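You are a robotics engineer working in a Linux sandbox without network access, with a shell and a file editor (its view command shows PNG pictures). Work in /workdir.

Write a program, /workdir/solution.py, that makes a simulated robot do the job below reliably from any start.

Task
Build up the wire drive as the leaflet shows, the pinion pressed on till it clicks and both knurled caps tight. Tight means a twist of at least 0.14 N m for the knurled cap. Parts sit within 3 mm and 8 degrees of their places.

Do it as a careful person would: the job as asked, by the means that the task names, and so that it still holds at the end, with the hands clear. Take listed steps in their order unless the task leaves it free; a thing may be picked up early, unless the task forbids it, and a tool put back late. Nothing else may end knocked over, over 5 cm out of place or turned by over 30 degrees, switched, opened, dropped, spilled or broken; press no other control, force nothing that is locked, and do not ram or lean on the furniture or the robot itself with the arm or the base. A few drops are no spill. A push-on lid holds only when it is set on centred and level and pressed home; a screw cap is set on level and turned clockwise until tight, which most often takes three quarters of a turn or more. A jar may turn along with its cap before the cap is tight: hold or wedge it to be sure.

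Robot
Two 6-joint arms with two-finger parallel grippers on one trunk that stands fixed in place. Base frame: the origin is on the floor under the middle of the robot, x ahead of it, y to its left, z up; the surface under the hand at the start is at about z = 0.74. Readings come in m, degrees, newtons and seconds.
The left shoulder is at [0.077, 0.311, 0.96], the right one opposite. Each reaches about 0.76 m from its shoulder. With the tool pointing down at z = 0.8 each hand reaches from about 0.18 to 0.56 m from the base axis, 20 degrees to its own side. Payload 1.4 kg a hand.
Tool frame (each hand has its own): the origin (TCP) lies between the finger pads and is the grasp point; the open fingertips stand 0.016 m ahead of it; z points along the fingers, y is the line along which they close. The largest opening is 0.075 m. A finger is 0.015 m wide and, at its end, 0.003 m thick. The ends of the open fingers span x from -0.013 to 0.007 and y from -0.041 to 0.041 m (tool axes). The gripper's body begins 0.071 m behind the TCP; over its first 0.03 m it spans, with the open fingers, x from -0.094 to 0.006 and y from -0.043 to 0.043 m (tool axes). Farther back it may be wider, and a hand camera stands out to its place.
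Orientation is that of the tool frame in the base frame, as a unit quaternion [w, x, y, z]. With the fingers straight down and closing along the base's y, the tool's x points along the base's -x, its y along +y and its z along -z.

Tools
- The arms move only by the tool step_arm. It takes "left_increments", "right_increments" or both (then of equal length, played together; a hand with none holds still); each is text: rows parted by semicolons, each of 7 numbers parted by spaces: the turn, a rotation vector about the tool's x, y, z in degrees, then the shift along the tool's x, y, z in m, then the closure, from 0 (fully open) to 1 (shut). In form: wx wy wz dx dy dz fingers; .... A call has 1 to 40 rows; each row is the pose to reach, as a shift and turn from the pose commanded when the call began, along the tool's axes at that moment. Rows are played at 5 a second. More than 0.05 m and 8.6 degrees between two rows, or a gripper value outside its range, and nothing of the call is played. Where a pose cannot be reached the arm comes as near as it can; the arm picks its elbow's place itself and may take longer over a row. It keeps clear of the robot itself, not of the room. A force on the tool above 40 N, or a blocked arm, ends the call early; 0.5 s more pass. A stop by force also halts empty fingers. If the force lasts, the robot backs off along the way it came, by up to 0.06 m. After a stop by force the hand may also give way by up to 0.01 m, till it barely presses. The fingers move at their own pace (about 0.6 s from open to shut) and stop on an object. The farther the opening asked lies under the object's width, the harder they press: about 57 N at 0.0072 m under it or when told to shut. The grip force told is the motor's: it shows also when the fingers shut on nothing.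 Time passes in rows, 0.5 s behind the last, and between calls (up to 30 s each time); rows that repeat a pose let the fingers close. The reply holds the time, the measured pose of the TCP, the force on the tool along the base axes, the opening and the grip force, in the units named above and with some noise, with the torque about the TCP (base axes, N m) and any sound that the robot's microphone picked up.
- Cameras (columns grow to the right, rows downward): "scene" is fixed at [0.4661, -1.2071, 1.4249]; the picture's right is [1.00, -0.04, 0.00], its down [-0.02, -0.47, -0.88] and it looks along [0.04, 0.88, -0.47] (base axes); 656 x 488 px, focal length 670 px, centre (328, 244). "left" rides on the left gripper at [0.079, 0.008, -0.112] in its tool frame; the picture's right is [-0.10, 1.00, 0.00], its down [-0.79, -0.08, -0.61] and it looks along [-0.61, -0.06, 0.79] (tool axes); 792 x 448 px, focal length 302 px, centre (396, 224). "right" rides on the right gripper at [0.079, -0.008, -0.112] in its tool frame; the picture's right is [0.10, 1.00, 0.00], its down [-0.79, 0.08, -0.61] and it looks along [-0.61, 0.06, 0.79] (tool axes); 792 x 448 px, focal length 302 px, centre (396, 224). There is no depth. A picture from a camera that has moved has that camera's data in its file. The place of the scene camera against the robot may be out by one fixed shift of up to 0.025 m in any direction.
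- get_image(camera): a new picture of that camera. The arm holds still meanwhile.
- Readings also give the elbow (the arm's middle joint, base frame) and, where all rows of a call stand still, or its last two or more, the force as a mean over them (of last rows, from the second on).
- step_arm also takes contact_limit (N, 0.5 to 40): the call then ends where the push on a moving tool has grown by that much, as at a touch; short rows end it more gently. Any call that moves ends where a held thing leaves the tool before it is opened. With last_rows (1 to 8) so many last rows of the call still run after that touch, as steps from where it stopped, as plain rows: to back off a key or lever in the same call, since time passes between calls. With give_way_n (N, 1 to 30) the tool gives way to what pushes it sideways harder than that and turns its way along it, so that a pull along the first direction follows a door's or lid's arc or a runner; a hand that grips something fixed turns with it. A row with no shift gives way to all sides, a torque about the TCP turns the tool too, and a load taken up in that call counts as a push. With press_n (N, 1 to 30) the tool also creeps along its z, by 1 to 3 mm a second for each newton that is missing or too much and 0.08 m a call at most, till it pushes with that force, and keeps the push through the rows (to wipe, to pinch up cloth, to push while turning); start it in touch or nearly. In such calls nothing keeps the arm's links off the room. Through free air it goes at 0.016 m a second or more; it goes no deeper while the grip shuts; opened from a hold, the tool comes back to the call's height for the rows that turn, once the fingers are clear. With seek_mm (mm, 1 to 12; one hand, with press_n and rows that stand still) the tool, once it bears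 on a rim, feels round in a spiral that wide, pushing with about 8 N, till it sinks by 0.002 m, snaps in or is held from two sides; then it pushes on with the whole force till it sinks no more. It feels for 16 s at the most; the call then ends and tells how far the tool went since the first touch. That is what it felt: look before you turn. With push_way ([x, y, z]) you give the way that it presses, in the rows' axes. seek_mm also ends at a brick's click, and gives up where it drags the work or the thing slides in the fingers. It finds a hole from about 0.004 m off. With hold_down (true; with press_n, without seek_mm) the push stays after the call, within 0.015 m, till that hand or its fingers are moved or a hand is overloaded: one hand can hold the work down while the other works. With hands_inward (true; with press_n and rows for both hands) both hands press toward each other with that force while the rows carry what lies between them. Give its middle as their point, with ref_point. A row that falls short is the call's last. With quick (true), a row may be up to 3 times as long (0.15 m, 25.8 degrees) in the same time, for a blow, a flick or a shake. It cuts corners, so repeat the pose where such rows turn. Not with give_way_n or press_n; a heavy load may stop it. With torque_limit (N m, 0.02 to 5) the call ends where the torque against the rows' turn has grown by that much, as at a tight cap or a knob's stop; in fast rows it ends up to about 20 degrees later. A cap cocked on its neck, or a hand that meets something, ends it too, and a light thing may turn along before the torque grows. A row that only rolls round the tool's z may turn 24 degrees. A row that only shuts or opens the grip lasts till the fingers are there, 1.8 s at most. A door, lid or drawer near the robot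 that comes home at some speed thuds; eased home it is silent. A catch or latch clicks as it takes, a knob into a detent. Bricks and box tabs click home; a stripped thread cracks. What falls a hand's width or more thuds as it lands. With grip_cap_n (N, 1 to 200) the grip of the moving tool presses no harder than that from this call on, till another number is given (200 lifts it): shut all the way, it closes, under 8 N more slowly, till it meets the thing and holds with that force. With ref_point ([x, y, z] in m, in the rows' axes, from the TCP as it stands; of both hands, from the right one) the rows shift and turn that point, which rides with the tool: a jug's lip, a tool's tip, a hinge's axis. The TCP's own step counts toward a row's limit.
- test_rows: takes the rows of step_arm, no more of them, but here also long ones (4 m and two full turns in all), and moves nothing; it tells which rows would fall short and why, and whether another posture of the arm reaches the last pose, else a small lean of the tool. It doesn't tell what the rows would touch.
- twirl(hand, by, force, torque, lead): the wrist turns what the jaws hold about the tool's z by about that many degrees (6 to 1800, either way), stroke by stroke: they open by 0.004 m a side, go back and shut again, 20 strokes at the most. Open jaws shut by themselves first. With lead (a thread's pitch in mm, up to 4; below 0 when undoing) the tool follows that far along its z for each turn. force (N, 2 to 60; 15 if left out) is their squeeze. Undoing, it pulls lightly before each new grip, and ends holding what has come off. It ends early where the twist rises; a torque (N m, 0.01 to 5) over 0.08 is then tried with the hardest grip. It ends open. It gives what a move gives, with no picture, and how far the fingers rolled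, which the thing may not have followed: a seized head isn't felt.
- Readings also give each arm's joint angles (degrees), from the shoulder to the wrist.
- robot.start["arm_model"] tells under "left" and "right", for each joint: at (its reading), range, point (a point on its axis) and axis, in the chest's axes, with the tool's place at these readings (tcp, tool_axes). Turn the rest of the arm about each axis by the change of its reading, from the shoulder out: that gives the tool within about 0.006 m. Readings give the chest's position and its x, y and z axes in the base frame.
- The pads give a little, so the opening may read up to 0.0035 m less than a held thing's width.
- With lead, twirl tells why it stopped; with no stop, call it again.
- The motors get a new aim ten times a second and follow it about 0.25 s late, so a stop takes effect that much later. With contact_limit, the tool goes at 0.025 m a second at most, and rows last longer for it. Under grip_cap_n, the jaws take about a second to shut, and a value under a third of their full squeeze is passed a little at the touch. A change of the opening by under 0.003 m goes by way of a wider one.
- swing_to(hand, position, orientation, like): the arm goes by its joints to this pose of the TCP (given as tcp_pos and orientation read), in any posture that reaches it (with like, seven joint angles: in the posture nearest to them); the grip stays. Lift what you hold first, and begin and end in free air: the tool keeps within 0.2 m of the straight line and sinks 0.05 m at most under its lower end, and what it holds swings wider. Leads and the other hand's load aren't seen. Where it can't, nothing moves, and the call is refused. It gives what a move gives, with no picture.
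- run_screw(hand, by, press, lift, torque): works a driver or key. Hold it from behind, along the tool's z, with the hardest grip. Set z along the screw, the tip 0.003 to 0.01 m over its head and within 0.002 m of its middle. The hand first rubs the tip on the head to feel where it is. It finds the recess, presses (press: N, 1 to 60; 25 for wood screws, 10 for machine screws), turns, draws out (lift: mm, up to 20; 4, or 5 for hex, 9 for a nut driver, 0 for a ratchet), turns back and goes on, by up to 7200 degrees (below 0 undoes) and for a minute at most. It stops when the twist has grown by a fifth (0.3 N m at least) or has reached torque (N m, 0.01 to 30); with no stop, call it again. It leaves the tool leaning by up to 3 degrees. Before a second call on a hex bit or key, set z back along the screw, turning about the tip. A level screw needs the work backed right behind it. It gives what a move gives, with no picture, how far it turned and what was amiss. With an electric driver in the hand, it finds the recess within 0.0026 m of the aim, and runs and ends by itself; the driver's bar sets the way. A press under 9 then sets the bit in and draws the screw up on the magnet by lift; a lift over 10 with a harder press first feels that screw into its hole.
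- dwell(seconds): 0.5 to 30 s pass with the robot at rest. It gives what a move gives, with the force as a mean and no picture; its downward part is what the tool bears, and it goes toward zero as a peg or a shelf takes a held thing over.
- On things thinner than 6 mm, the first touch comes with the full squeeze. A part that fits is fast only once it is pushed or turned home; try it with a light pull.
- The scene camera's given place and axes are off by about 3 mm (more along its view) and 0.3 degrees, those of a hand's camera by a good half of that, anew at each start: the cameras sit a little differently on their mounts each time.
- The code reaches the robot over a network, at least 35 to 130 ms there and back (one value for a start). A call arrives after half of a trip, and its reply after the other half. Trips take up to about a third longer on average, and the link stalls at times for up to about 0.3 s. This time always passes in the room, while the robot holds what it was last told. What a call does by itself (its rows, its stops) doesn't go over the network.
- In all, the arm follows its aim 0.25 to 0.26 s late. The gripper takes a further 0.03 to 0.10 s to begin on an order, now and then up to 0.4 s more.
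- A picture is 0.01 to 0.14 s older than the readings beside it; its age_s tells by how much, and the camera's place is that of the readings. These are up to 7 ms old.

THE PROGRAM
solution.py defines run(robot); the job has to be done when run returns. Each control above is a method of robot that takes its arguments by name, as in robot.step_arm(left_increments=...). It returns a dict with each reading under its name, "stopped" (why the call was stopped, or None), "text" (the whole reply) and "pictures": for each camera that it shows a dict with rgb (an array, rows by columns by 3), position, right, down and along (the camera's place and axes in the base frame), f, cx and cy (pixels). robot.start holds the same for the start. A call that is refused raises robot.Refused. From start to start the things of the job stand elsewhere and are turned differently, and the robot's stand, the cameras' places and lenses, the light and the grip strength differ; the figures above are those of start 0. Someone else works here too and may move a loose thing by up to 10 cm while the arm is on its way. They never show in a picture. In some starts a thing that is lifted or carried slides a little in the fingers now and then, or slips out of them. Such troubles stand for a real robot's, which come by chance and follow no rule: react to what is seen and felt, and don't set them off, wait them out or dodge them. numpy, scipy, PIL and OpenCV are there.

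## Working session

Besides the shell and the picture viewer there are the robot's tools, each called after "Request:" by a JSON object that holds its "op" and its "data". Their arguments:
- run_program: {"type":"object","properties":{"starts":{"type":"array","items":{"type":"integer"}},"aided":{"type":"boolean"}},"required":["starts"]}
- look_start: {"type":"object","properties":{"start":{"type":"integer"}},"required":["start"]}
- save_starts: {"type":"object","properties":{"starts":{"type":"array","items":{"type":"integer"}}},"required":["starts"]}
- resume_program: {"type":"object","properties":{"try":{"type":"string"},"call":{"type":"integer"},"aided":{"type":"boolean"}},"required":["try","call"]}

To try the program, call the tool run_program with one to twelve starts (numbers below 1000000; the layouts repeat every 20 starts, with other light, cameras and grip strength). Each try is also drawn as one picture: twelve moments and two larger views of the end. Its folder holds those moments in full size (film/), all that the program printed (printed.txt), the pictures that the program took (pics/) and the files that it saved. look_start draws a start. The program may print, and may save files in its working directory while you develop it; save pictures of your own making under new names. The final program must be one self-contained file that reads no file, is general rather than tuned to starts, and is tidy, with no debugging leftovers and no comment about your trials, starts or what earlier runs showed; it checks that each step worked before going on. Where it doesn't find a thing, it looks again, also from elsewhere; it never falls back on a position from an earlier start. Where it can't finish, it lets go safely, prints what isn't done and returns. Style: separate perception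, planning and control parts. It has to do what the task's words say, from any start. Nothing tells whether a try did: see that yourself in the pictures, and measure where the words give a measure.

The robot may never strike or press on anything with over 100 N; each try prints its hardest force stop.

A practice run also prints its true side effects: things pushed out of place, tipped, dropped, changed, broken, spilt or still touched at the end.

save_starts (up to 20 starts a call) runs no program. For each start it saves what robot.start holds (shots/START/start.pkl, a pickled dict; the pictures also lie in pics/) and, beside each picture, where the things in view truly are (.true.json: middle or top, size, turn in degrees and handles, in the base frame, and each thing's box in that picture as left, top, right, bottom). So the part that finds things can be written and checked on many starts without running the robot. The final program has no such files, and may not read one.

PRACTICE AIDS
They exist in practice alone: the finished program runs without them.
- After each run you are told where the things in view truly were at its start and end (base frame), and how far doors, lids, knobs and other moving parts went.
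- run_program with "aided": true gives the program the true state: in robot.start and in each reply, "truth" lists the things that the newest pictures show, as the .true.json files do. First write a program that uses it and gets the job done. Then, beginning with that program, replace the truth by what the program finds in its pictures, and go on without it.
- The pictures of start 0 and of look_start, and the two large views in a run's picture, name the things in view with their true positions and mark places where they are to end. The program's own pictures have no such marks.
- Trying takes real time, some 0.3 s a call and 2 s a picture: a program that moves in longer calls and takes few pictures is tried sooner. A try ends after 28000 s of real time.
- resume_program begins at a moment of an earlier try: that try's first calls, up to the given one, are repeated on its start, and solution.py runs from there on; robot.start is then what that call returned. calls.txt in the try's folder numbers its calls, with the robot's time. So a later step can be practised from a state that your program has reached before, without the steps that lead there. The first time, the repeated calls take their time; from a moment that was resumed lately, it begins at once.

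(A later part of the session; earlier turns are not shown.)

Request:
{"op": "run_program", "data": {"starts": [4,5,13,18,19], "aided": true}}

```text
start 4: the program ran to its end; ended at 2637 s after 895 calls; force stops 0; side effects: none; picture: runs/027_start4/film.png
truly, at the start (base frame, m): brass wire guide middle [0.49, -0.235, 0.766], turned -90.0 degrees; blue wire guide middle [0.49, -0.295, 0.766], turned -90.0 degrees; drive gear middle [0.494, 0.217, 0.751], turned -115.0 degrees; feed roll middle [0.563, 0.148, 0.746], turned -97.0 degrees; inlet pressure arm middle [0.627, -0.138, 0.756], turned -92.0 degrees; tensioner middle [0.458, -0.414, 0.751], turned -177.0 degrees; drive gear middle [0.439, 0.284, 0.751], turned -82.0 degrees; feed roll middle [0.666, 0.159, 0.746], turned -78.0 degrees; outlet pressure arm middle [0.576, -0.292, 0.756], turned -74.0 degrees; tensioner middle [0.612, -0.421, 0.751], turned -179.0 degrees; motor pinion middle [0.417, 0.144, 0.75], turned -121.0 degrees; knurled cap middle [0.5, 0.28, 0.748], turned -105.0 degrees; knurled cap middle [0.572, 0.287, 0.748], turned -112.0 degrees
truly, at the end (base frame, m): brass wire guide middle [0.539, -0.05, 0.817], turned -90.0 degrees; blue wire guide middle [0.539, 0.042, 0.817], turned -89.0 degrees; drive gear middle [0.52, -0.018, 0.819], turned -145.0 degrees; feed roll middle [0.52, -0.017, 0.823], turned -131.0 degrees; inlet pressure arm middle [0.586, -0.181, 0.759], turned -117.0 degrees; tensioner middle [0.458, -0.414, 0.751], turned -177.0 degrees; drive gear middle [0.52, -0.083, 0.819], turned -123.0 degrees; feed roll middle [0.52, -0.083, 0.823], turned -88.0 degrees; outlet pressure arm middle [0.576, -0.292, 0.756], turned -74.0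 degrees; tensioner middle [0.612, -0.421, 0.751], turned -179.0 degrees; motor pinion middle [0.506, -0.05, 0.819], turned -141.0 degrees; knurled cap middle [0.52, -0.082, 0.839], turned -144.0 degrees; knurled cap middle [0.52, -0.018, 0.839], turned -152.0 degrees; leaflet middle [0.806, -0.128, 0.873], turned -89.0 degrees
rsist(job.install, kind, seat)
  File "solution.py", line 1873, in persist
    raise last
  File "solution.py", line 1868, in persist
    return action(*arguments)
  File "solution.py", line 1840, in install
    self.surveyor.search(kind)
    ~~~~~~~~~~~~~~~~~~~~^^^^^^
  File "solution.py", line 1526, in search
    raise Trouble("the part was not found")
<run_path>.Trouble: the part was not found

start 5: the program ran to its end; ended at 449 s after 215 calls; force stops 0; side effects: none; picture: runs/027_start5/film.png
truly, at the start (base frame, m): brass wire guide middle [0.49, -0.235, 0.766], turned -90.0 degrees; blue wire guide middle [0.49, -0.295, 0.766], turned -90.0 degrees; drive gear middle [0.38, 0.168, 0.751], turned -104.0 degrees; feed roll middle [0.457, 0.003, 0.746], turned -59.0 degrees; inlet pressure arm middle [0.571, -0.249, 0.756], turned -83.0 degrees; tensioner middle [0.439, -0.38, 0.751], turned 175.0 degrees; drive gear middle [0.507, 0.289, 0.751], turned -106.0 degrees; feed roll middle [0.642, 0.228, 0.746], turned -54.0 degrees; outlet pressure arm middle [0.602, -0.399, 0.756], turned -86.0 degrees; tensioner middle [0.512, -0.408, 0.751], turned 161.0 degrees; motor pinion middle [0.611, 0.026, 0.75], turned -116.0 degrees; knurled cap middle [0.535, 0.201, 0.748], turned -65.0 degrees; knurled cap middle [0.707, 0.298, 0.748], turned -121.0 degrees
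truly, at the end (base frame, m): brass wire guide middle [0.49, -0.235, 0.766], turned -90.0 degrees; blue wire guide middle [0.49, -0.295, 0.766], turned -90.0 degrees; drive gear middle [0.52, -0.018, 0.819], turned -114.0 degrees; feed roll middle [0.454, 0.007, 0.746], turned -60.0 degrees; inlet pressure arm middle [0.571, -0.249, 0.756], turned -83.0 degrees; tensioner middle [0.439, -0.38, 0.751], turned 175.0 degrees; drive gear middle [0.52, -0.082, 0.819], turned -146.0 degrees; feed roll middle [0.52, -0.018, 0.823], turned -115.0 degrees; outlet pressure arm middle [0.602, -0.399, 0.756], turned -86.0 degrees; tensioner middle [0.512, -0.408, 0.751], turned 161.0 degrees; motor pinion middle [0.506, -0.05, 0.819], turned -96.0 degrees; knurled cap middle [0.535, 0.201, 0.748], turned -65.0 degrees; knurled cap middle [0.707, 0.298, 0.748], turned -121.0 degrees; leaflet middle [0.81, -0.143, 0.873], turned -109.0 degrees
^^^^^^^^^^^^^
  File "solution.py", line 1462, in travel
    self.park()
    ~~~~~~~~~^^
  File "solution.py", line 1472, in park
    self.travel(self.active, self.station(self.active, *self.PARKING))
    ~~~~~~~~~~~^^^^^^^^^^^^^^^^^^^^^^^^^^^^^^^^^^^^^^^^^^^^^^^^^^^^^^^
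  File "solution.py", line 1466, in travel
    raise Trouble("there is no free path")
<run_path>.Trouble: there is no free path

start 13: the program ran to its end; ended at 900 s after 430 calls; force stops 0; side effects: none; picture: runs/027_start13/film.png
truly, at the start (base frame, m): brass wire guide middle [0.49, -0.235, 0.766], turned -90.0 degrees; blue wire guide middle [0.49, -0.295, 0.766], turned -90.0 degrees; drive gear middle [0.415, 0.197, 0.751], turned -76.0 degrees; feed roll middle [0.624, 0.129, 0.746], turned -97.0 degrees; inlet pressure arm middle [0.595, -0.269, 0.756], turned -72.0 degrees; tensioner middle [0.364, -0.292, 0.751], turned 168.0 degrees; drive gear middle [0.391, 0.265, 0.751], turned -102.0 degrees; feed roll middle [0.625, 0.191, 0.746], turned -85.0 degrees; outlet pressure arm middle [0.736, -0.371, 0.756], turned -120.0 degrees; tensioner middle [0.513, -0.445, 0.751], turned -147.0 degrees; motor pinion middle [0.442, 0.081, 0.75], turned -114.0 degrees; knurled cap middle [0.495, 0.206, 0.748], turned -55.0 degrees; knurled cap middle [0.577, 0.31, 0.748], turned -87.0 degrees
truly, at the end (base frame, m): brass wire guide middle [0.539, -0.05, 0.817], turned -90.0 degrees; blue wire guide middle [0.539, 0.042, 0.817], turned -89.0 degrees; drive gear middle [0.52, -0.018, 0.819], turned -98.0 degrees; feed roll middle [0.521, -0.082, 0.823], turned -118.0 degrees; inlet pressure arm middle [0.561, -0.008, 0.824], turned -92.0 degrees; tensioner middle [0.555, -0.118, 0.834], turned -90.0 degrees; drive gear middle [0.52, -0.082, 0.819], turned -137.0 degrees; feed roll middle [0.52, -0.018, 0.823], turned -126.0 degrees; outlet pressure arm middle [0.56, -0.092, 0.824], turned -89.0 degrees; tensioner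 middle [0.555, 0.018, 0.834], turned -90.0 degrees; motor pinion middle [0.506, -0.05, 0.819], turned -134.0 degrees; knurled cap middle [0.52, -0.082, 0.839], turned -93.0 degrees; knurled cap middle [0.52, -0.018, 0.839], turned -127.0 degrees

start 18: the program ran to its end; ended at 881 s after 413 calls; force stops 0; side effects: none; picture: runs/027_start18/film.png
truly, at the start (base frame, m): brass wire guide middle [0.49, -0.235, 0.766], turned -90.0 degrees; blue wire guide middle [0.49, -0.295, 0.766], turned -90.0 degrees; drive gear middle [0.42, 0.103, 0.751], turned -104.0 degrees; feed roll middle [0.596, 0.153, 0.746], turned -119.0 degrees; inlet pressure arm middle [0.597, -0.263, 0.756], turned -79.0 degrees; tensioner middle [0.427, -0.289, 0.751], turned -166.0 degrees; drive gear middle [0.516, 0.197, 0.751], turned -54.0 degrees; feed roll middle [0.663, 0.199, 0.746], turned -99.0 degrees; outlet pressure arm middle [0.724, -0.369, 0.756], turned -103.0 degrees; tensioner middle [0.535, -0.443, 0.751], turned -168.0 degrees; motor pinion middle [0.401, 0.016, 0.75], turned -88.0 degrees; knurled cap middle [0.598, 0.215, 0.748], turned -104.0 degrees; knurled cap middle [0.466, 0.284, 0.748], turned -116.0 degrees
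truly, at the end (base frame, m): brass wire guide middle [0.539, -0.05, 0.817], turned -90.0 degrees; blue wire guide middle [0.539, 0.042, 0.817], turned -90.0 degrees; drive gear middle [0.52, -0.018, 0.819], turned -124.0 degrees; feed roll middle [0.52, -0.017, 0.823], turned -160.0 degrees; inlet pressure arm middle [0.56, -0.009, 0.824], turned -90.0 degrees; tensioner middle [0.554, -0.118, 0.834], turned -90.0 degrees; drive gear middle [0.52, -0.082, 0.819], turned -83.0 degrees; feed roll middle [0.52, -0.082, 0.823], turned -127.0 degrees; outlet pressure arm middle [0.56, -0.092, 0.824], turned -89.0 degrees; tensioner middle [0.555, 0.017, 0.834], turned -91.0 degrees; motor pinion middle [0.506, -0.05, 0.819], turned -8.0 degrees; knurled cap middle [0.52, -0.018, 0.839], turned -149.0 degrees; knurled cap middle [0.52, -0.082, 0.839], turned -173.0 degrees

start 19: the program ran to its end; ended at 535 s after 275 calls; force stops 0; side effects: drive feed roll is still touched; picture: runs/027_start19/film.png
truly, at the start (base frame, m): brass wire guide middle [0.49, -0.235, 0.766], turned -90.0 degrees; blue wire guide middle [0.49, -0.295, 0.766], turned -90.0 degrees; drive gear middle [0.459, 0.13, 0.751], turned -69.0 degrees; feed roll middle [0.461, 0.02, 0.746], turned -119.0 degrees; inlet pressure arm middle [0.61, -0.256, 0.756], turned -77.0 degrees; tensioner middle [0.419, -0.341, 0.751], turned -179.0 degrees; drive gear middle [0.366, 0.184, 0.751], turned -121.0 degrees; feed roll middle [0.615, 0.192, 0.746], turned -88.0 degrees; outlet pressure arm middle [0.679, -0.388, 0.756], turned -82.0 degrees; tensioner middle [0.498, -0.385, 0.751], turned 179.0 degrees; motor pinion middle [0.615, 0.018, 0.75], turned -85.0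 degrees; knurled cap middle [0.448, 0.198, 0.748], turned -80.0 degrees; knurled cap middle [0.547, 0.388, 0.748], turned -73.0 degrees
truly, at the end (base frame, m): brass wire guide middle [0.49, -0.235, 0.766], turned -90.0 degrees; blue wire guide middle [0.49, -0.295, 0.766], turned -90.0 degrees; drive gear middle [0.52, -0.018, 0.819], turned -89.0 degrees; feed roll middle [0.471, 0.023, 0.756], turned -120.0 degrees; inlet pressure arm middle [0.61, -0.256, 0.756], turned -77.0 degrees; tensioner middle [0.419, -0.341, 0.751], turned -179.0 degrees; drive gear middle [0.52, -0.082, 0.819], turned -152.0 degrees; feed roll middle [0.52, -0.018, 0.823], turned -138.0 degrees; outlet pressure arm middle [0.679, -0.388, 0.756], turned -82.0 degrees; tensioner middle [0.498, -0.385, 0.751], turned 179.0 degrees; motor pinion middle [0.506, -0.05, 0.819], turned -54.0 degrees; knurled cap middle [0.448, 0.198, 0.748], turned -80.0 degrees; knurled cap middle [0.547, 0.388, 0.748], turned -73.0 degrees; leaflet middle [0.767, 0.02, 0.873], turned -88.0 degrees

    ~~~~~~~~~~^^^^^^^^^^^^^^^^^^^^^^^^^^^^^^^^^^^^^^^^^^^^^^^^^^^^
  File "solution.py", line 1706, in lower
    self.rig.travel(hand, raised(seat, kind.entry + HOVER) @ inverse(hand.held))
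    ~~~~~~~~~~~~~~~^^^^^^^^^^^^^^^^^^^^^^^^^^^^^^^^^^^^^^^^^^^^^^^^^^^^^^^^^^^^^
  File "solution.py", line 1466, in travel
    raise Trouble("there is no free path")
<run_path>.Trouble: there is no free path
```

```bash
cd /workdir; for s in 4 5 13 18 19; do echo == $s; grep -E "^(STEP|TROUBLE|HOOK|END|have|STROKE)|gone|SLID" runs/027_start$s/log.txt | cut -c1-190 | grep -v "^have" | head -48; done
```

```text
== 4
  gone knurled cap [113. 190. -68.] 0.02
STEP pinion right hold 0 0 25 yaws 50 30 from [-104.1  197.3  -68. ] to [-14.   0.   0.] cost 5 call 29 t=88 cpu=72
STEP drive gear left hold 0 0 25 yaws -11 -40 from [-27.1 267.4 -68. ] to [ 0. 32.  0.] cost 5 call 51 t=155 cpu=84
STEP drive gear left hold 0 0 35 yaws 0 -40 from [-82.4 334.6 -68. ] to [  0. -32.   0.] cost 7 call 73 t=192 cpu=92
STEP feed roll left hold 0 0 25 yaws -20 -60 from [ 43.4 198.6 -68. ] to [ 0. 32.  9.] cost 6 call 95 t=226 cpu=99
  held 201 0.48 [-0.2 0.4 -0.3|-0.2 -0.4 0.0] 0.75 [1.8 -0.6 0.2|0.0 -0.0 0.0] SLID TRUE [ 0.6 -0.2  0.4] yaw -7 tilt 0
STEP feed roll left hold 0 0 35 yaws -20 -40 from [142.6 207.5 -68. ] to [  0. -32.   9.] cost 7 call 138 t=283 cpu=114
STEP blue wire guide right hold 1 0 40 yaws 2 0 from [ -30.3 -245.6  -50.5] to [18.8 92.   0. ] cost 15 call 160 t=315 cpu=121
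STEP brass wire guide right hold 1 0 25 yaws 0 0 from [ -29.9 -185.   -50.5] to [18.8  0.   0. ] cost 12 call 180 t=354 cpu=134
STEP knurled cap left hold 0 0 25 yaws 0 -40 from [ 51.5 336.2 -68. ] to [ 0.  32.  22.6] cost 5 call 202 t=388 cpu=147
STROKE right 120 call 229 t=431 cpu=157
STEP knurled cap left hold 0 0 35 yaws 0 -40 from [-20.  329.6 -68. ] to [  0.  -32.   22.6] cost 7 call 290 t=595 cpu=161
STROKE right 144 call 321 t=640 cpu=170
TROUBLE the cap is not tight call 385 t=856 cpu=172
STROKE right 144 call 385 t=856 cpu=173
TROUBLE the cap is not tight call 448 t=1078 cpu=176
STROKE right 144 call 448 t=1078 cpu=177
TROUBLE the cap is not tight call 511 t=1301 cpu=179
STROKE right 144 call 511 t=1301 cpu=180
TROUBLE the cap is not tight call 574 t=1525 cpu=182
STROKE right 144 call 574 t=1525 cpu=183
TROUBLE the cap is not tight call 645 t=1745 cpu=185
STROKE right 144 call 645 t=1745 cpu=187
TROUBLE the cap is not tight call 708 t=1969 cpu=190
STROKE right 144 call 708 t=1969 cpu=191
TROUBLE the cap is not tight call 771 t=2193 cpu=194
STROKE right 144 call 771 t=2193 cpu=195
TROUBLE the cap is not tight call 834 t=2418 cpu=196
STROKE right 144 call 834 t=2418 cpu=197
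HOOK inlet pressure arm right [ 117.9 -116.4  -68. ] [-18.5 -57.1   0. ] call 850 t=2454 cpu=208
STEP inlet pressure arm right hold 2 45 30 yaws -1 20 from [ 106.2 -163.6  -68. ] to [ -80. -100.  -68.] cost 35 call 856 t=2481 cpu=212
TROUBLE the part is no longer where it was call 858 t=2488 cpu=214
HOOK inlet pressure arm right [  98.8 -138.5  -68. ] [-46.  -38.6   0. ] call 858 t=2488 cpu=250
STEP inlet pressure arm right hold 2 45 35 yaws -8 20 from [  64.9 -168.2  -68. ] to [ -80. -100.  -68.] cost 36 call 864 t=2535 cpu=254
TROUBLE the part is no longer where it was call 866 t=2542 cpu=259
TROUBLE the part was not found call 895 t=2637 cpu=307
END call 895 t=2637 cpu=307
== 5
HOOK pinion left [ 89.1  76.6 -68. ] [ 2.1 60.   0. ] call 29 t=91 cpu=78
STEP pinion left hold 0 0 40 yaws -50 -40 from [ 90.7 123.7 -68. ] to [-14.   0.   0.] cost 13 call 35 t=134 cpu=79
TROUBLE the fingers missed the part call 42 t=151 cpu=85
STEP pinion left hold 0 0 44 yaws -80 -40 from [ 89.  120.9 -68. ] to [-14.   0.   0.] cost 18 call 42 t=151 cpu=86
TROUBLE there is no free path call 50 t=165 cpu=92
STEP pinion left hold 0 0 40 yaws -60 -40 from [ 90.2 122.9 -68. ] to [-14.   0.   0.] cost 13 call 57 t=176 cpu=94
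STEP drive gear left hold 0 0 25 yaws -20 -30 from [-141.2  218.1  -68. ] to [ 0. 32.  0.] cost 5 call 78 t=209 cpu=106
  gone knurled cap [-129.8  166.5  -68. ] 0.00
STEP drive gear left hold 0 0 35 yaws 0 -40 from [-11.6 339.2 -68. ] to [  0. -32.   0.] cost 7 call 98 t=242 cpu=115
STEP feed roll left hold 0 0 25 yaws 0 -60 from [119.4 279.7 -68. ] to [ 0. 32.  9.] cost 6 call 118 t=274 cpu=123
  held 195 0.46 [0.1 -0.3 0.3|-0.1 -0.2 0.0] 0.81 [2.3 -0.1 0.9|-0.0 -0.0 -0.0] SLID TRUE [-0.2  0.8  1.5] yaw 36 tilt 0
STEP feed roll right hold 0 0 -10 yaws 150 130 from [-64.8  52.  -68. ] to [  0. -32.   9.] cost 8 call 137 t=305 cpu=131
TROUBLE there is no free path call 146 t=331 cpu=136
STEP feed roll right hold 0 0 -10 yaws 150 130 from [-67.1  55.4 -68. ] to [  0. -32.   9.] cost 8 call 153 t=342 cpu=139
  held 157 0.72 [1.2 -0.9 -0.8|0.1 0.0 -0.0] 0.80 [1.8 -1.2 0.0|-0.0 0.0 -0.1] SLID TRUE [-1.   0.7 -0.5] yaw 31 tilt 0
TROUBLE there is no free path call 161 t=355 cpu=143
STEP feed roll right hold 0 0 -10 yaws 150 130 from [-68.4  56.8 -68. ] to [  0. -32.   9.] cost 8 call 168 t=366 cpu=145
TROUBLE there is no free path call 176 t=378 cpu=149
STEP feed roll right hold 0 0 -10 yaws 151 130 from [-68.6  56.4 -68. ] to [  0. -32.   9.] cost 8 call 183 t=389 cpu=152
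TROUBLE there is no free path call 192 t=402 cpu=156
STEP feed roll left hold 0 0 35 yaws -19 -40 from [-69.1  56.6 -68. ] to [  0. -32.   9.] cost 8 call 199 t=413 cpu=158
TROUBLE there is no free path call 208 t=438 cpu=164
STEP feed roll right hold 0 0 -10 yaws 151 130 from [-65.7  54.5 -68. ] to [  0. -32.   9.] cost 8 call 215 t=449 cpu=166
TROUBLE there is no free path call 215 t=449 cpu=166
STEP feed roll right hold 0 0 -10 yaws 151 130 from [-65.7  54.5 -68. ] to [  0. -32.   9.] cost 8 call 215 t=449 cpu=167
TROUBLE there is no free path call 215 t=449 cpu=167
STEP feed roll right hold 0 0 -10 yaws 151 130 from [-65.7  54.5 -68. ] to [  0. -32.   9.] cost 8 call 215 t=449 cpu=168
TROUBLE there is no free path call 215 t=449 cpu=168
STEP feed roll right hold 0 0 -10 yaws 151 130 from [-65.7  54.5 -68. ] to [  0. -32.   9.] cost 8 call 215 t=449 cpu=169
TROUBLE there is no free path call 215 t=449 cpu=170
STEP feed roll right hold 0 0 -10 yaws 151 130 from [-65.7  54.5 -68. ] to [  0. -32.   9.] cost 8 call 215 t=449 cpu=171
TROUBLE there is no free path call 215 t=449 cpu=171
END call 215 t=449 cpu=171
== 13
STEP pinion right hold 0 0 14 yaws 50 30 from [-79.3 130.1 -68. ] to [-14.   0.   0.] cost 3 call 29 t=90 cpu=76
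  held 63 0.48 [0.5 0.8 0.9|0.0 -0.1 0.0] 0.60 [1.4 1.5 0.6|-0.0 0.0 -0.0] SLID TRUE [ 0.2 -1.2  0.8] yaw -24 tilt 0
STEP drive gear left hold 0 0 25 yaws -20 -40 from [-104.4  250.3  -68. ] to [ 0. 32.  0.] cost 5 call 51 t=153 cpu=88
STEP drive gear left hold 0 0 35 yaws -10 -40 from [-129.8  316.5  -68. ] to [  0. -32.   0.] cost 7 call 74 t=191 cpu=97
  gone drive gear [-129.8  316.5  -68. ] 0.00
TROUBLE the part is no longer where it was call 76 t=197 cpu=98
STEP drive gear left hold 0 0 35 yaws 0 -40 from [-77.4 393.3 -68. ] to [  0. -32.   0.] cost 7 call 76 t=197 cpu=99
STEP feed roll left hold 0 0 25 yaws -20 -60 from [102.9 238.8 -68. ] to [ 0. 32.  9.] cost 6 call 98 t=228 cpu=106
STEP feed roll left hold 0 0 35 yaws -20 -40 from [102.  177.3 -68. ] to [  0. -32.   9.] cost 7 call 117 t=256 cpu=113
STEP blue wire guide right hold 0 0 35 yaws 0 0 from [ -30.6 -245.1  -50.5] to [18.8 92.   0. ] cost 9 call 137 t=287 cpu=121
STEP brass wire guide right hold 1 0 20 yaws -3 0 from [ -30.5 -185.5  -50.5] to [18.8  0.   0. ] cost 10 call 158 t=322 cpu=129
STEP knurled cap left hold 0 0 25 yaws 0 -40 from [ 56.8 360.7 -68. ] to [ 0.  32.  22.6] cost 5 call 180 t=356 cpu=142
STROKE right 138 call 199 t=390 cpu=151
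STEP knurled cap left hold 0 0 35 yaws -20 -40 from [-24.7 257.3 -68. ] to [  0.  -32.   22.6] cost 7 call 253 t=547 cpu=155
STROKE right 162 call 275 t=583 cpu=164
STEP inlet pressure arm right hold 0 0 35 yaws 18 0 from [  94.6 -244.   -68. ] to [52. 13.  0.] cost 15 call 324 t=735 cpu=167
STEP outlet pressure arm right hold 0 0 55 yaws -31 0 from [ 240.8 -301.7  -68. ] to [ 52. -13.   0.] cost 32 call 347 t=771 cpu=178
STEP tensioner right hold 0 0 35 yaws -57 0 from [ -30.7 -358.5  -68. ] to [-10.  68.  15.] cost 11 call 369 t=809 cpu=188
STEP tensioner right hold 1 30 8 yaws -102 0 from [-147.8 -199.4  -68. ] to [-10. -68.  15.] cost 12 call 389 t=839 cpu=194
  held 49 0.68 [0.0 -0.0 0.1|-0.1 0.1 -0.0] 0.77  0.82 [-0.8 -0.6 1.7|0.1 -0.9 2.7] SLID TRUE [-0.   0.  -0.7] yaw 2 tilt 0
TROUBLE the part does not sit right call 408 t=867 cpu=199
STEP tensioner right hold 0 0 25 yaws 0 0 from [-13.2 -68.1  21. ] to [-10. -68.  15.] cost 7 call 408 t=867 cpu=200
END call 430 t=900 cpu=207
== 18
STEP pinion right hold 0 0 0 yaws 50 130 from [-119.7   67.   -68. ] to [-14.   0.   0.] cost 2 call 29 t=90 cpu=76
STEP drive gear right hold 0 0 20 yaws 50 30 from [-100.9  153.5  -68. ] to [ 0. 32.  0.] cost 4 call 52 t=154 cpu=86
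STEP drive gear left hold 0 0 35 yaws -10 -40 from [ -4.3 248.2 -68. ] to [  0. -32.   0.] cost 7 call 74 t=191 cpu=97
STEP feed roll left hold 0 0 30 yaws -20 -60 from [ 75.8 203.6 -68. ] to [ 0. 32.  9.] cost 7 call 97 t=228 cpu=105
STEP feed roll left hold 0 0 35 yaws -10 -40 from [141.2 248.5 -68. ] to [  0. -32.   9.] cost 7 call 117 t=258 cpu=112
STEP blue wire guide right hold 0 0 35 yaws -1 0 from [ -29.8 -244.3  -50.5] to [18.8 92.   0. ] cost 9 call 137 t=289 cpu=120
STEP brass wire guide right hold 1 0 20 yaws 0 0 from [ -30.6 -184.4  -50.5] to [18.8  0.   0. ] cost 10 call 160 t=326 cpu=128
STEP knurled cap left hold 0 0 30 yaws -10 -40 from [ 77.3 264.4 -68. ] to [ 0.  32.  22.6] cost 6 call 181 t=360 cpu=140
STROKE right 138 call 200 t=395 cpu=149
STEP knurled cap left hold 0 0 35 yaws 0 -40 from [-55.7 334.4 -68. ] to [  0.  -32.   22.6] cost 7 call 253 t=553 cpu=153
STROKE right 162 call 273 t=587 cpu=161
STEP inlet pressure arm right hold 0 0 35 yaws 12 0 from [  94.9 -238.6  -68. ] to [52. 13.  0.] cost 15 call 322 t=740 cpu=164
STEP outlet pressure arm right hold 0 0 44 yaws -13 0 from [ 221.7 -292.6  -68. ] to [ 52. -13.   0.] cost 25 call 345 t=777 cpu=174
STEP tensioner right hold 0 0 30 yaws -78 0 from [   6.  -349.2  -68. ] to [-10.  68.  15.] cost 10 call 368 t=812 cpu=182
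STEP tensioner right hold 0 0 25 yaws -75 0 from [-103.8 -195.7  -68. ] to [-10. -68.  15.] cost 9 call 390 t=844 cpu=187
END call 413 t=881 cpu=193
== 19
HOOK pinion left [ 94.2  67.8 -68. ] [-2.1 60.   0. ] call 29 t=88 cpu=79
STEP pinion left hold 0 0 50 yaws -70 -40 from [ 92.9 113.8 -68. ] to [-14.   0.   0.] cost 25 call 35 t=136 cpu=81
STEP drive gear right hold 0 0 25 yaws 50 30 from [-62.4 179.4 -68. ] to [ 0. 32.  0.] cost 5 call 64 t=179 cpu=97
  gone knurled cap [-128.6  177.8  -68. ] 0.01
STEP drive gear right hold 0 0 25 yaws 60 30 from [-154.6  237.5  -68. ] to [  0. -32.   0.] cost 5 call 88 t=223 cpu=107
STEP feed roll left hold 0 0 25 yaws -10 -60 from [ 94.  240.5 -68. ] to [ 0. 32.  9.] cost 7 call 108 t=254 cpu=117
STEP feed roll left hold 0 0 35 yaws 0 -40 from [-59.4  69.5 -68. ] to [  0. -32.   9.] cost 9 call 131 t=291 cpu=125
TROUBLE there is no free path call 139 t=308 cpu=131
STEP feed roll left hold 0 0 40 yaws -10 -40 from [-57.7  70.3 -68. ] to [  0. -32.   9.] cost 13 call 146 t=319 cpu=134
TROUBLE there is no free path call 154 t=334 cpu=141
STEP feed roll left hold 0 0 40 yaws 0 -40 from [-55.8  69.3 -68. ] to [  0. -32.   9.] cost 13 call 161 t=344 cpu=144
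TROUBLE there is no free path call 169 t=360 cpu=151
STEP feed roll left hold 0 0 40 yaws 0 -40 from [-53.8  69.9 -68. ] to [  0. -32.   9.] cost 13 call 176 t=371 cpu=154
TROUBLE there is no free path call 184 t=388 cpu=162
STEP feed roll left hold 0 0 40 yaws 0 -40 from [-52.7  70.  -68. ] to [  0. -32.   9.] cost 13 call 191 t=398 cpu=165
TROUBLE there is no free path call 199 t=413 cpu=171
STEP feed roll left hold 0 0 40 yaws 0 -40 from [-52.9  70.8 -68. ] to [  0. -32.   9.] cost 13 call 206 t=423 cpu=174
TROUBLE there is no free path call 214 t=438 cpu=180
STEP feed roll left hold 0 0 44 yaws 0 -40 from [-51.5  71.3 -68. ] to [  0. -32.   9.] cost 16 call 221 t=448 cpu=182
TROUBLE there is no free path call 230 t=461 cpu=186
STEP feed roll left hold 0 0 44 yaws 0 -40 from [-51.7  71.5 -68. ] to [  0. -32.   9.] cost 16 call 237 t=471 cpu=188
TROUBLE there is no free path call 245 t=486 cpu=195
STEP feed roll left hold 0 0 44 yaws 1 -40 from [-51.5  71.9 -68. ] to [  0. -32.   9.] cost 16 call 252 t=496 cpu=197
TROUBLE there is no free path call 260 t=510 cpu=204
STEP feed roll left hold 0 0 44 yaws 1 -40 from [-49.4  71.1 -68. ] to [  0. -32.   9.] cost 19 call 267 t=520 cpu=206
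TROUBLE there is no free path call 275 t=535 cpu=213
END call 275 t=535 cpu=213
```

```bash
cd /workdir && grep -n "STEP knurled\|STROKE\|TROUBLE the cap" runs/027_start4/log.txt | head; awk '/STEP knurled cap left hold 0 0 35/{f=1} f{print} /TROUBLE the cap/{if(f)exit}' runs/027_start4/log.txt | cut -c1-200 | grep -v "pic \|housing" | head -120
```

```text
414:STEP knurled cap left hold 0 0 25 yaws 0 -40 from [ 51.5 336.2 -68. ] to [ 0.  32.  22.6] cost 5 call 202 t=388 cpu=147
467:STROKE right 120 call 229 t=431 cpu=157
533:STEP knurled cap left hold 0 0 35 yaws 0 -40 from [-20.  329.6 -68. ] to [  0.  -32.   22.6] cost 7 call 290 t=595 cpu=161
593:STROKE right 144 call 321 t=640 cpu=170
660:TROUBLE the cap is not tight call 385 t=856 cpu=172
661:STROKE right 144 call 385 t=856 cpu=173
727:TROUBLE the cap is not tight call 448 t=1078 cpu=176
728:STROKE right 144 call 448 t=1078 cpu=177
794:TROUBLE the cap is not tight call 511 t=1301 cpu=179
795:STROKE right 144 call 511 t=1301 cpu=180
STEP knurled cap left hold 0 0 35 yaws 0 -40 from [-20.  329.6 -68. ] to [  0.  -32.   22.6] cost 7 call 290 t=595 cpu=161
    r rows 21  miss [ 4.4 -0.9 -5.2] F [ 1.5 -1.1  0.9] T [ 0. -4. -1.] gap 34.0 
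    l rows 15  miss [-0.7 -0.5  0.1] F [-1.   0.8  0.6] T [-2.  2. -1.] gap 41.8 
  locate 0.88 86 [0.0 0.0 0.5|0.0 0.2 0.0] TRUE [-0.8  0.5 -0.8] yaw -15 tilt 0
    l rows 3  miss [-0.  -0.   1.1] F [-1.5  0.3  0. ] T [-3.  0. -1.] gap 41.8 
  locate 0.91 87 [-0.2 1.0 0.7|0.0 0.2 -0.0] TRUE [-0.6 -0.4 -1. ] yaw -15 tilt 0
    l rows 7 {'contact_limit': 15} miss [-1.2  0.9  0.2] F [-0.8 -0.1  0.7] T [1. 5. 0.] gap 41.8 
  at grip [-1.6 1.2 -1.0|-0.1 0.3 0.2]
    l rows 1 {'contact_limit': 10} miss [0.6 1.4 0.7] F [-1.5 -0.3  0.9] T [ 3. -3.  1.] gap 41.8 
  at grip [1.5 0.7 0.5|-0.0 -0.1 0.2]
    l rows 1 {'grip_cap_n': 200} miss [1.  1.  1.2] F [ 0.2 -0.2 -0.2] T [-2. -1. -3.] gap 24.4 
  held 62 0.80 [0.0 0.1 0.1|0.0 0.1 -0.0] 0.80  TRUE [-0.9 -0.9 -0.2] yaw -15 tilt 0
    l rows 3 {'contact_limit': 25} miss [ 0.6  0.9 -1.3] F [ 0.1 -0.4 -1.6] T [ 3. -4.  6.] gap 24.4 
    l rows 19  miss [-1.3  2.4  1.1] F [ 0.5  0.1 -0.5] T [ 4.  0. -1.] gap 24.4 
  held 62 0.64 [-0.0 0.1 0.0|0.3 -0.0 -0.1] 0.67  0.67  TRUE [-0.2  0.1 -0.1] yaw -54 tilt 1
    l rows 4  miss [-1.3  2.6 -3.2] F [ 2.7 -2.3 -0.1] T [ 0. -1.  2.] gap 24.4 
  held 62 0.80 [-0.2 0.0 0.0|0.2 0.1 -0.0] 0.81  0.81  TRUE [ 0.  -0.3 -0.1] yaw -54 tilt 1
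  aligned [-3.0 2.3 8.2|0.9 0.2 0.2]
    l rows 1  miss [0.3 0.2 0.9] F [-0.5  1.   0. ] T [ 5. -4. -1.] gap 24.4 
  aligned [2.1 -1.7 13.8|0.1 -0.3 0.0]
    l rows 1  miss [ 1.4  0.2 -2.5] F [ 3.3 -2.6  0.3] T [-2. -6. -1.] gap 24.4 
  aligned [1.3 0.2 7.1|0.2 -0.3 0.2]
    l rows 1  miss [ 0.8  0.7 -3. ] F [ 0.9  1.  -0.7] T [ 3. -2.  1.] gap 24.4 
    l rows 4 {'contact_limit': 14} miss [ 1.2 -0.2  1.9] F [ 1.6 -1.4  0. ] T [ 0. -1.  0.] gap 24.4 
  held 62 0.75 [0.0 0.1 -0.1|-0.1 -0.2 -0.0] 0.75  0.76  TRUE [ 0.2 -0.4 -0.1] yaw -54 tilt 2
  entered [0.8 -0.6 8.2|-0.2 -0.8 0.1]
    l rows 3  miss [ 1.  -0.7 -1.5] F [-1.9  0.9 -0.6] T [ 0. -5.  0.] gap 24.4 
    l rows 3  miss [0.1 1.1 0.2] F [ 1.3 -0.9  0. ] T [ 3. -4.  3.] gap 24.4 
  held 63 0.75 [-0.0 -0.0 0.1|-0.0 -0.1 -0.0] 0.75  0.76  TRUE [ 0.4 -0.7  0.1] yaw -54 tilt 1
  aligned [-1.4 0.7 12.0|0.1 -0.5 0.1]
    l rows 1  miss [0.7 0.8 0.6] F [-2.6  2.4 -0.1] T [ 3. -2. -5.] gap 24.4 
  aligned [1.3 -0.1 11.2|-0.2 -0.4 0.0]
    l rows 1  miss [1.8 0.4 0.6] F [-3.   2.6 -0.5] T [ 2. -3. -1.] gap 24.4 
  aligned [1.3 -0.3 10.4|-0.2 -0.4 0.0]
    l rows 1  miss [ 1.3  0.3 -0.5] F [ 1.  -1.3  0.6] T [ 1. -1.  3.] gap 24.4 
    l rows 3 {'contact_limit': 14} miss [1.  0.9 0.8] F [-2.2  0.7  2.9] T [26.  8.  0.] gap 24.4 
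  held 62 0.79 [-0.0 0.1 0.0|0.3 0.3 -0.0] 0.79  0.81  TRUE [ 0.2 -0.4 -0. ] yaw -54 tilt 0
  entered [-0.2 0.4 5.1|-0.1 0.5 -0.2]
    l rows 1  miss [ 1.   0.2 -0.3] F [-1.5  0.4 -0.8] T [ 21. -17.   4.] gap 24.4 
    l rows 1  miss [ 0.9  0.1 -0.3] F [-0.4  0.2  0.6] T [ 1. -2.  0.] gap 41.6 
    l rows 6  miss [ 1.2 -1.6 -1. ] F [ 3.5 -3.1  0.4] T [ 0. -2.  3.] gap 41.6 
  inspect 0.71 0.73 88 [0.0 0.1 0.2|0.1 0.3 -0.0] [-1.4 1.2 1.8|-1.3 0.0 -0.1] TRUE [0.  0.  0.1] yaw -55 tilt 0
STROKE right 144 call 321 t=640 cpu=170
    l rows 24  miss [1.8 0.8 1.3] F [0.  1.5 0.7] T [ 4. -2. -1.] gap 41.6 
    r rows 21  miss [1.9 0.1 1.9] F [ 1.3  0.  -0.2] T [-3. -2. -1.] gap 34.0 
  inspect 0.68 0.69 88 [0.2 0.1 -0.6|-0.1 0.2 0.0] [0.0 0.7 -1.2|-0.5 0.7 -0.1] TRUE [0.  0.  0.1] yaw -55 tilt 0
    r rows 7  miss [ 1.1 -0.   1.4] F [-3.3 -1.9 -0.6] T [-3. -2.  1.] gap 34.0 
    r rows 1 {'grip_cap_n': 18} miss [0.4 0.5 0.7] F [-1.  -1.1  0.8] T [1. 1. 3.] gap 25.2 
    r rows 23 {'torque_limit': 0.22} miss [-5.2 -2.8 -8.9] F [ 1.2 -2.8 -3.6] T [-5. 15.  6.] gap 25.2 
    r rows 1  miss [-0.3  0.2 -1.7] F [4.  2.8 0.1] T [ 1.  1. -2.] gap 34.1 
    r rows 23  miss [-7.3 -1.7 -0.4] F [2.1 0.5 1.2] T [-3. -3. -4.] gap 34.2 
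    r rows 1 {'grip_cap_n': 18} miss [ 1.   0.4 -0. ] F [3.  0.5 1.6] T [-6. 10.  2.] gap 25.6 
    r rows 23 {'torque_limit': 0.22} miss [-3.7 -2.9 -5.5] F [-1.9 -5.1 -7. ] T [5. 5. 5.] gap 24.7 
    r rows 1  miss [ 1.   0.1 -0.4] F [ 0.7 -0.1 -1.7] T [-1.  1.  1.] gap 34.3 
    r rows 23  miss [-7.2 -0.2 -1.3] F [-1.  -0.4 -1. ] T [-1.  2. -3.] gap 34.3 
    r rows 1 {'grip_cap_n': 18} miss [ 0.1  5.8 11.3] F [-1.3 -0.3 10.5] T [0. 2. 2.] gap 0.0 
    r rows 23 {'torque_limit': 0.22} miss [ 3.8 -1.4  6.9] F [ 1.3  0.6 10.2] T [ 4. -2.  3.] gap 0.0 
    r rows 1  miss [16.9  6.4 10.8] F [0.9 1.4 8.6] T [-8.  6. -1.] gap 33.8 
    r rows 23  miss [0.3 2.1 2.3] F [3.3 1.  4.1] T [6. 9. 0.] gap 33.9 
    r rows 1 {'grip_cap_n': 18} miss [-0.1  6.6 11.1] F [-0.8 -0.5 10.4] T [ 6. -4.  0.] gap 0.3 
    r rows 23 {'torque_limit': 0.22} miss [ 3.7 -1.9  6.5] F [0.6 1.3 9.7] T [4. 0. 1.] gap 0.3 
    r rows 1  miss [17.6  6.  10.8] F [0.6 1.2 8.7] T [-8.  5.  2.] gap 33.6 
    r rows 23  miss [-3.7  0.8  0.9] F [2.2 0.1 5.5] T [-2. 26. -1.] gap 34.1 
    r rows 1 {'grip_cap_n': 18} miss [-0.8  6.2 11.2] F [ 0.7 -0.4 12.9] T [-2.  0. -2.] gap 0.4 
    r rows 23 {'torque_limit': 0.22} miss [ 5.1 -1.6  8.9] F [ 1.1  1.4 10.7] T [4. 1. 0.] gap 0.4 
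    r rows 1  miss [16.9  5.3 11.3] F [0.2 2.  8.5] T [-4.  8. -5.] gap 33.8 
    r rows 23  miss [-5.1  1.1 -1. ] F [-1.1  0.6  0.3] T [2. 3. 1.] gap 34.0 
    r rows 1 {'grip_cap_n': 18} miss [ 0.8  7.6 11.3] F [-2.8 -1.7 11.4] T [ 6. -2.  0.] gap 0.0 
    r rows 23 {'torque_limit': 0.22} miss [ 7.6 -1.5  9.5] F [-4.1 -1.   8.9] T [ 4. -3.  4.] gap 0.0 
    r rows 1  miss [18.4  5.6 11.3] F [1.5 0.7 9.5] T [-8.  5. -2.] gap 33.6 
    r rows 23  miss [-2.6  1.4  0.5] F [ 2.4  1.4 -0.3] T [ 3.  5. -5.] gap 34.1 
    r rows 1 {'grip_cap_n': 18} miss [ 0.1  6.7 11.5] F [-2.6 -0.5 10.6] T [ 5. -1.  1.] gap 0.2 
    r rows 23 {'torque_limit': 0.22} miss [ 7.6 -2.2 10.4] F [ 1.3  2.4 12.1] T [ 6. -8.  2.] gap 0.2 
    r rows 1  miss [18.4  5.6 11.6] F [-0.3  1.2  9.4] T [-7.  2. -3.] gap 33.7 
    r rows 23  miss [-4.4  0.2 -1.5] F [ 4.2  1.6 -0.4] T [-1.  6. -5.] gap 33.8 
    r rows 1 {'grip_cap_n': 18} miss [-1.7  6.4 12. ] F [-3.5 -1.3 11.4] T [ 6. -1.  1.] gap 0.1 
    r rows 23 {'torque_limit': 0.22} miss [ 7.  -2.7 10.6] F [ 0.2  2.4 13.6] T [ 5. -5.  3.] gap 0.1 
    r rows 1  miss [17.4  5.2 11.7] F [ 2.   2.8 11.5] T [-10.  11.  -4.] gap 33.8 
    r rows 23  miss [-7.6  0.3  1.7] F [-4.1 -1.3 -0.4] T [ 0.  6. -2.] gap 34.0 
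    r rows 1 {'grip_cap_n': 18} miss [0.9 0.9 0.5] F [0.  0.2 1.1] T [-3.  1. -5.] gap 25.1 
    r rows 23 {'torque_limit': 0.22} miss [-0.  -2.7 -2. ] F [-0.1 -0.4 -1.4] T [-5. 18.  8.] gap 25.1 
    r rows 1  miss [ 3.  -0.1 -1. ] F [-1.  -1.3  0.1] T [-1.  3.  3.] gap 34.1 
    r rows 23  miss [-3.6 -1.5  2. ] F [3.3 1.5 2. ] T [-3.  6. -1.] gap 34.2 
    r rows 1 {'grip_cap_n': 18} miss [ 0.6 -0.6 -0.4] F [1.  0.8 1.3] T [-7. 14.  4.] gap 25.3 
    r rows 23 {'torque_limit': 0.22} miss [-0.  -1.  -1.7] F [3.7 1.7 1.7] T [-3. 24.  3.] gap 25.3 
    r rows 1  miss [ 3.7 -0.1 -2.2] F [ 2.   2.  -0.3] T [1. 6. 1.] gap 33.9 
    r rows 23  miss [ 1.6  0.4 -0.1] F [-1.3  0.3  1.1] T [1. 1. 1.] gap 33.9 
    r rows 1 {'grip_cap_n': 18} miss [ 0.8 -0.9 -0.4] F [ 1.5  1.5 -0.2] T [ 0.  1. -1.] gap 25.3 
    r rows 23 {'torque_limit': 0.22} miss [-1.2 -2.1 -3.7] F [1.3 1.9 0.6] T [-2.  8.  3.] gap 25.2 
    r rows 1  miss [ 2.9 -0.4 -2. ] F [1.8 2.6 0.9] T [1. 6. 2.] gap 34.4 
    r rows 23  miss [-8.7 -2.1 -2.6] F [-0.7 -0.3  2.7] T [-2.  7.  0.] gap 34.2 
    r rows 1 {'grip_cap_n': 18} miss [0.8 0.7 0.8] F [1.3 0.7 2.3] T [-1.  4. -3.] gap 25.2 
    r rows 23 {'torque_limit': 0.22} miss [ 1.6 -1.5 -0.1] F [3.5 2.3 3.4] T [ 3. 19. -2.] gap 25.2 
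    r rows 1  miss [ 2.7 -0.2  0.3] F [-1.6 -1.1 -0.7] T [3. 6. 0.] gap 34.2 
    r rows 23  miss [-9.2 -2.5 -4.9] F [-5.2 -0.7 -2.5] T [-2.  4.  3.] gap 34.5 
    r rows 1 {'grip_cap_n': 18} miss [ 2.4  2.1 -0.1] F [-1.3 -0.5  0.9] T [ 11. -14.   1.] gap 25.0 
    r rows 23 {'torque_limit': 0.22} miss [ 2.  -1.4 -1.9] F [ 0.  -2.3 -1.9] T [4. 4. 7.] gap 25.0 
    r rows 1  miss [ 2.7  0.1 -1.3] F [ 0.5  0.4 -1. ] T [1. 5. 2.] gap 33.8 
    r rows 23  miss [-2.7  0.4  1.4] F [4.5 1.5 1.5] T [ 2.  6. -4.] gap 33.8 
    r rows 1 {'grip_cap_n': 18} miss [ 0.1  5.8 10. ] F [-5.2 -2.  10.3] T [ 8. -2. -2.] gap 0.0 
    r rows 23 {'torque_limit': 0.22} miss [ 7.9 -1.7  8.6] F [-4.3 -0.9  7.9] T [ 4. -5.  2.] gap 0.0 
    r rows 1  miss [18.7  6.2 10.7] F [-0.8  2.3  9.8] T [-8.  6. -4.] gap 33.6 
    r rows 23  miss [0.5 2.9 2.1] F [3.5 2.5 6.3] T [ 4. 12.  0.] gap 33.7 
    r rows 1 {'grip_cap_n': 18} miss [ 0.3  6.9 10.1] F [-1.1 -1.  10.7] T [9. 4. 1.] gap 0.1 
    r rows 23 {'torque_limit': 0.22} miss [7.1 1.1 8.6] F [-1.8  0.7 12. ] T [7. 7. 3.] gap 0.1 
    r rows 1  miss [17.9  9.6 10.5] F [-1.5  2.3  8.9] T [-6.  4. -4.] gap 33.8 
    r rows 10  miss [ 5.6  0.7 -2.4] F [ 2.1  1.2 -1.3] T [2. 4. 2.] gap 33.8 
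TROUBLE the cap is not tight call 385 t=856 cpu=172
```

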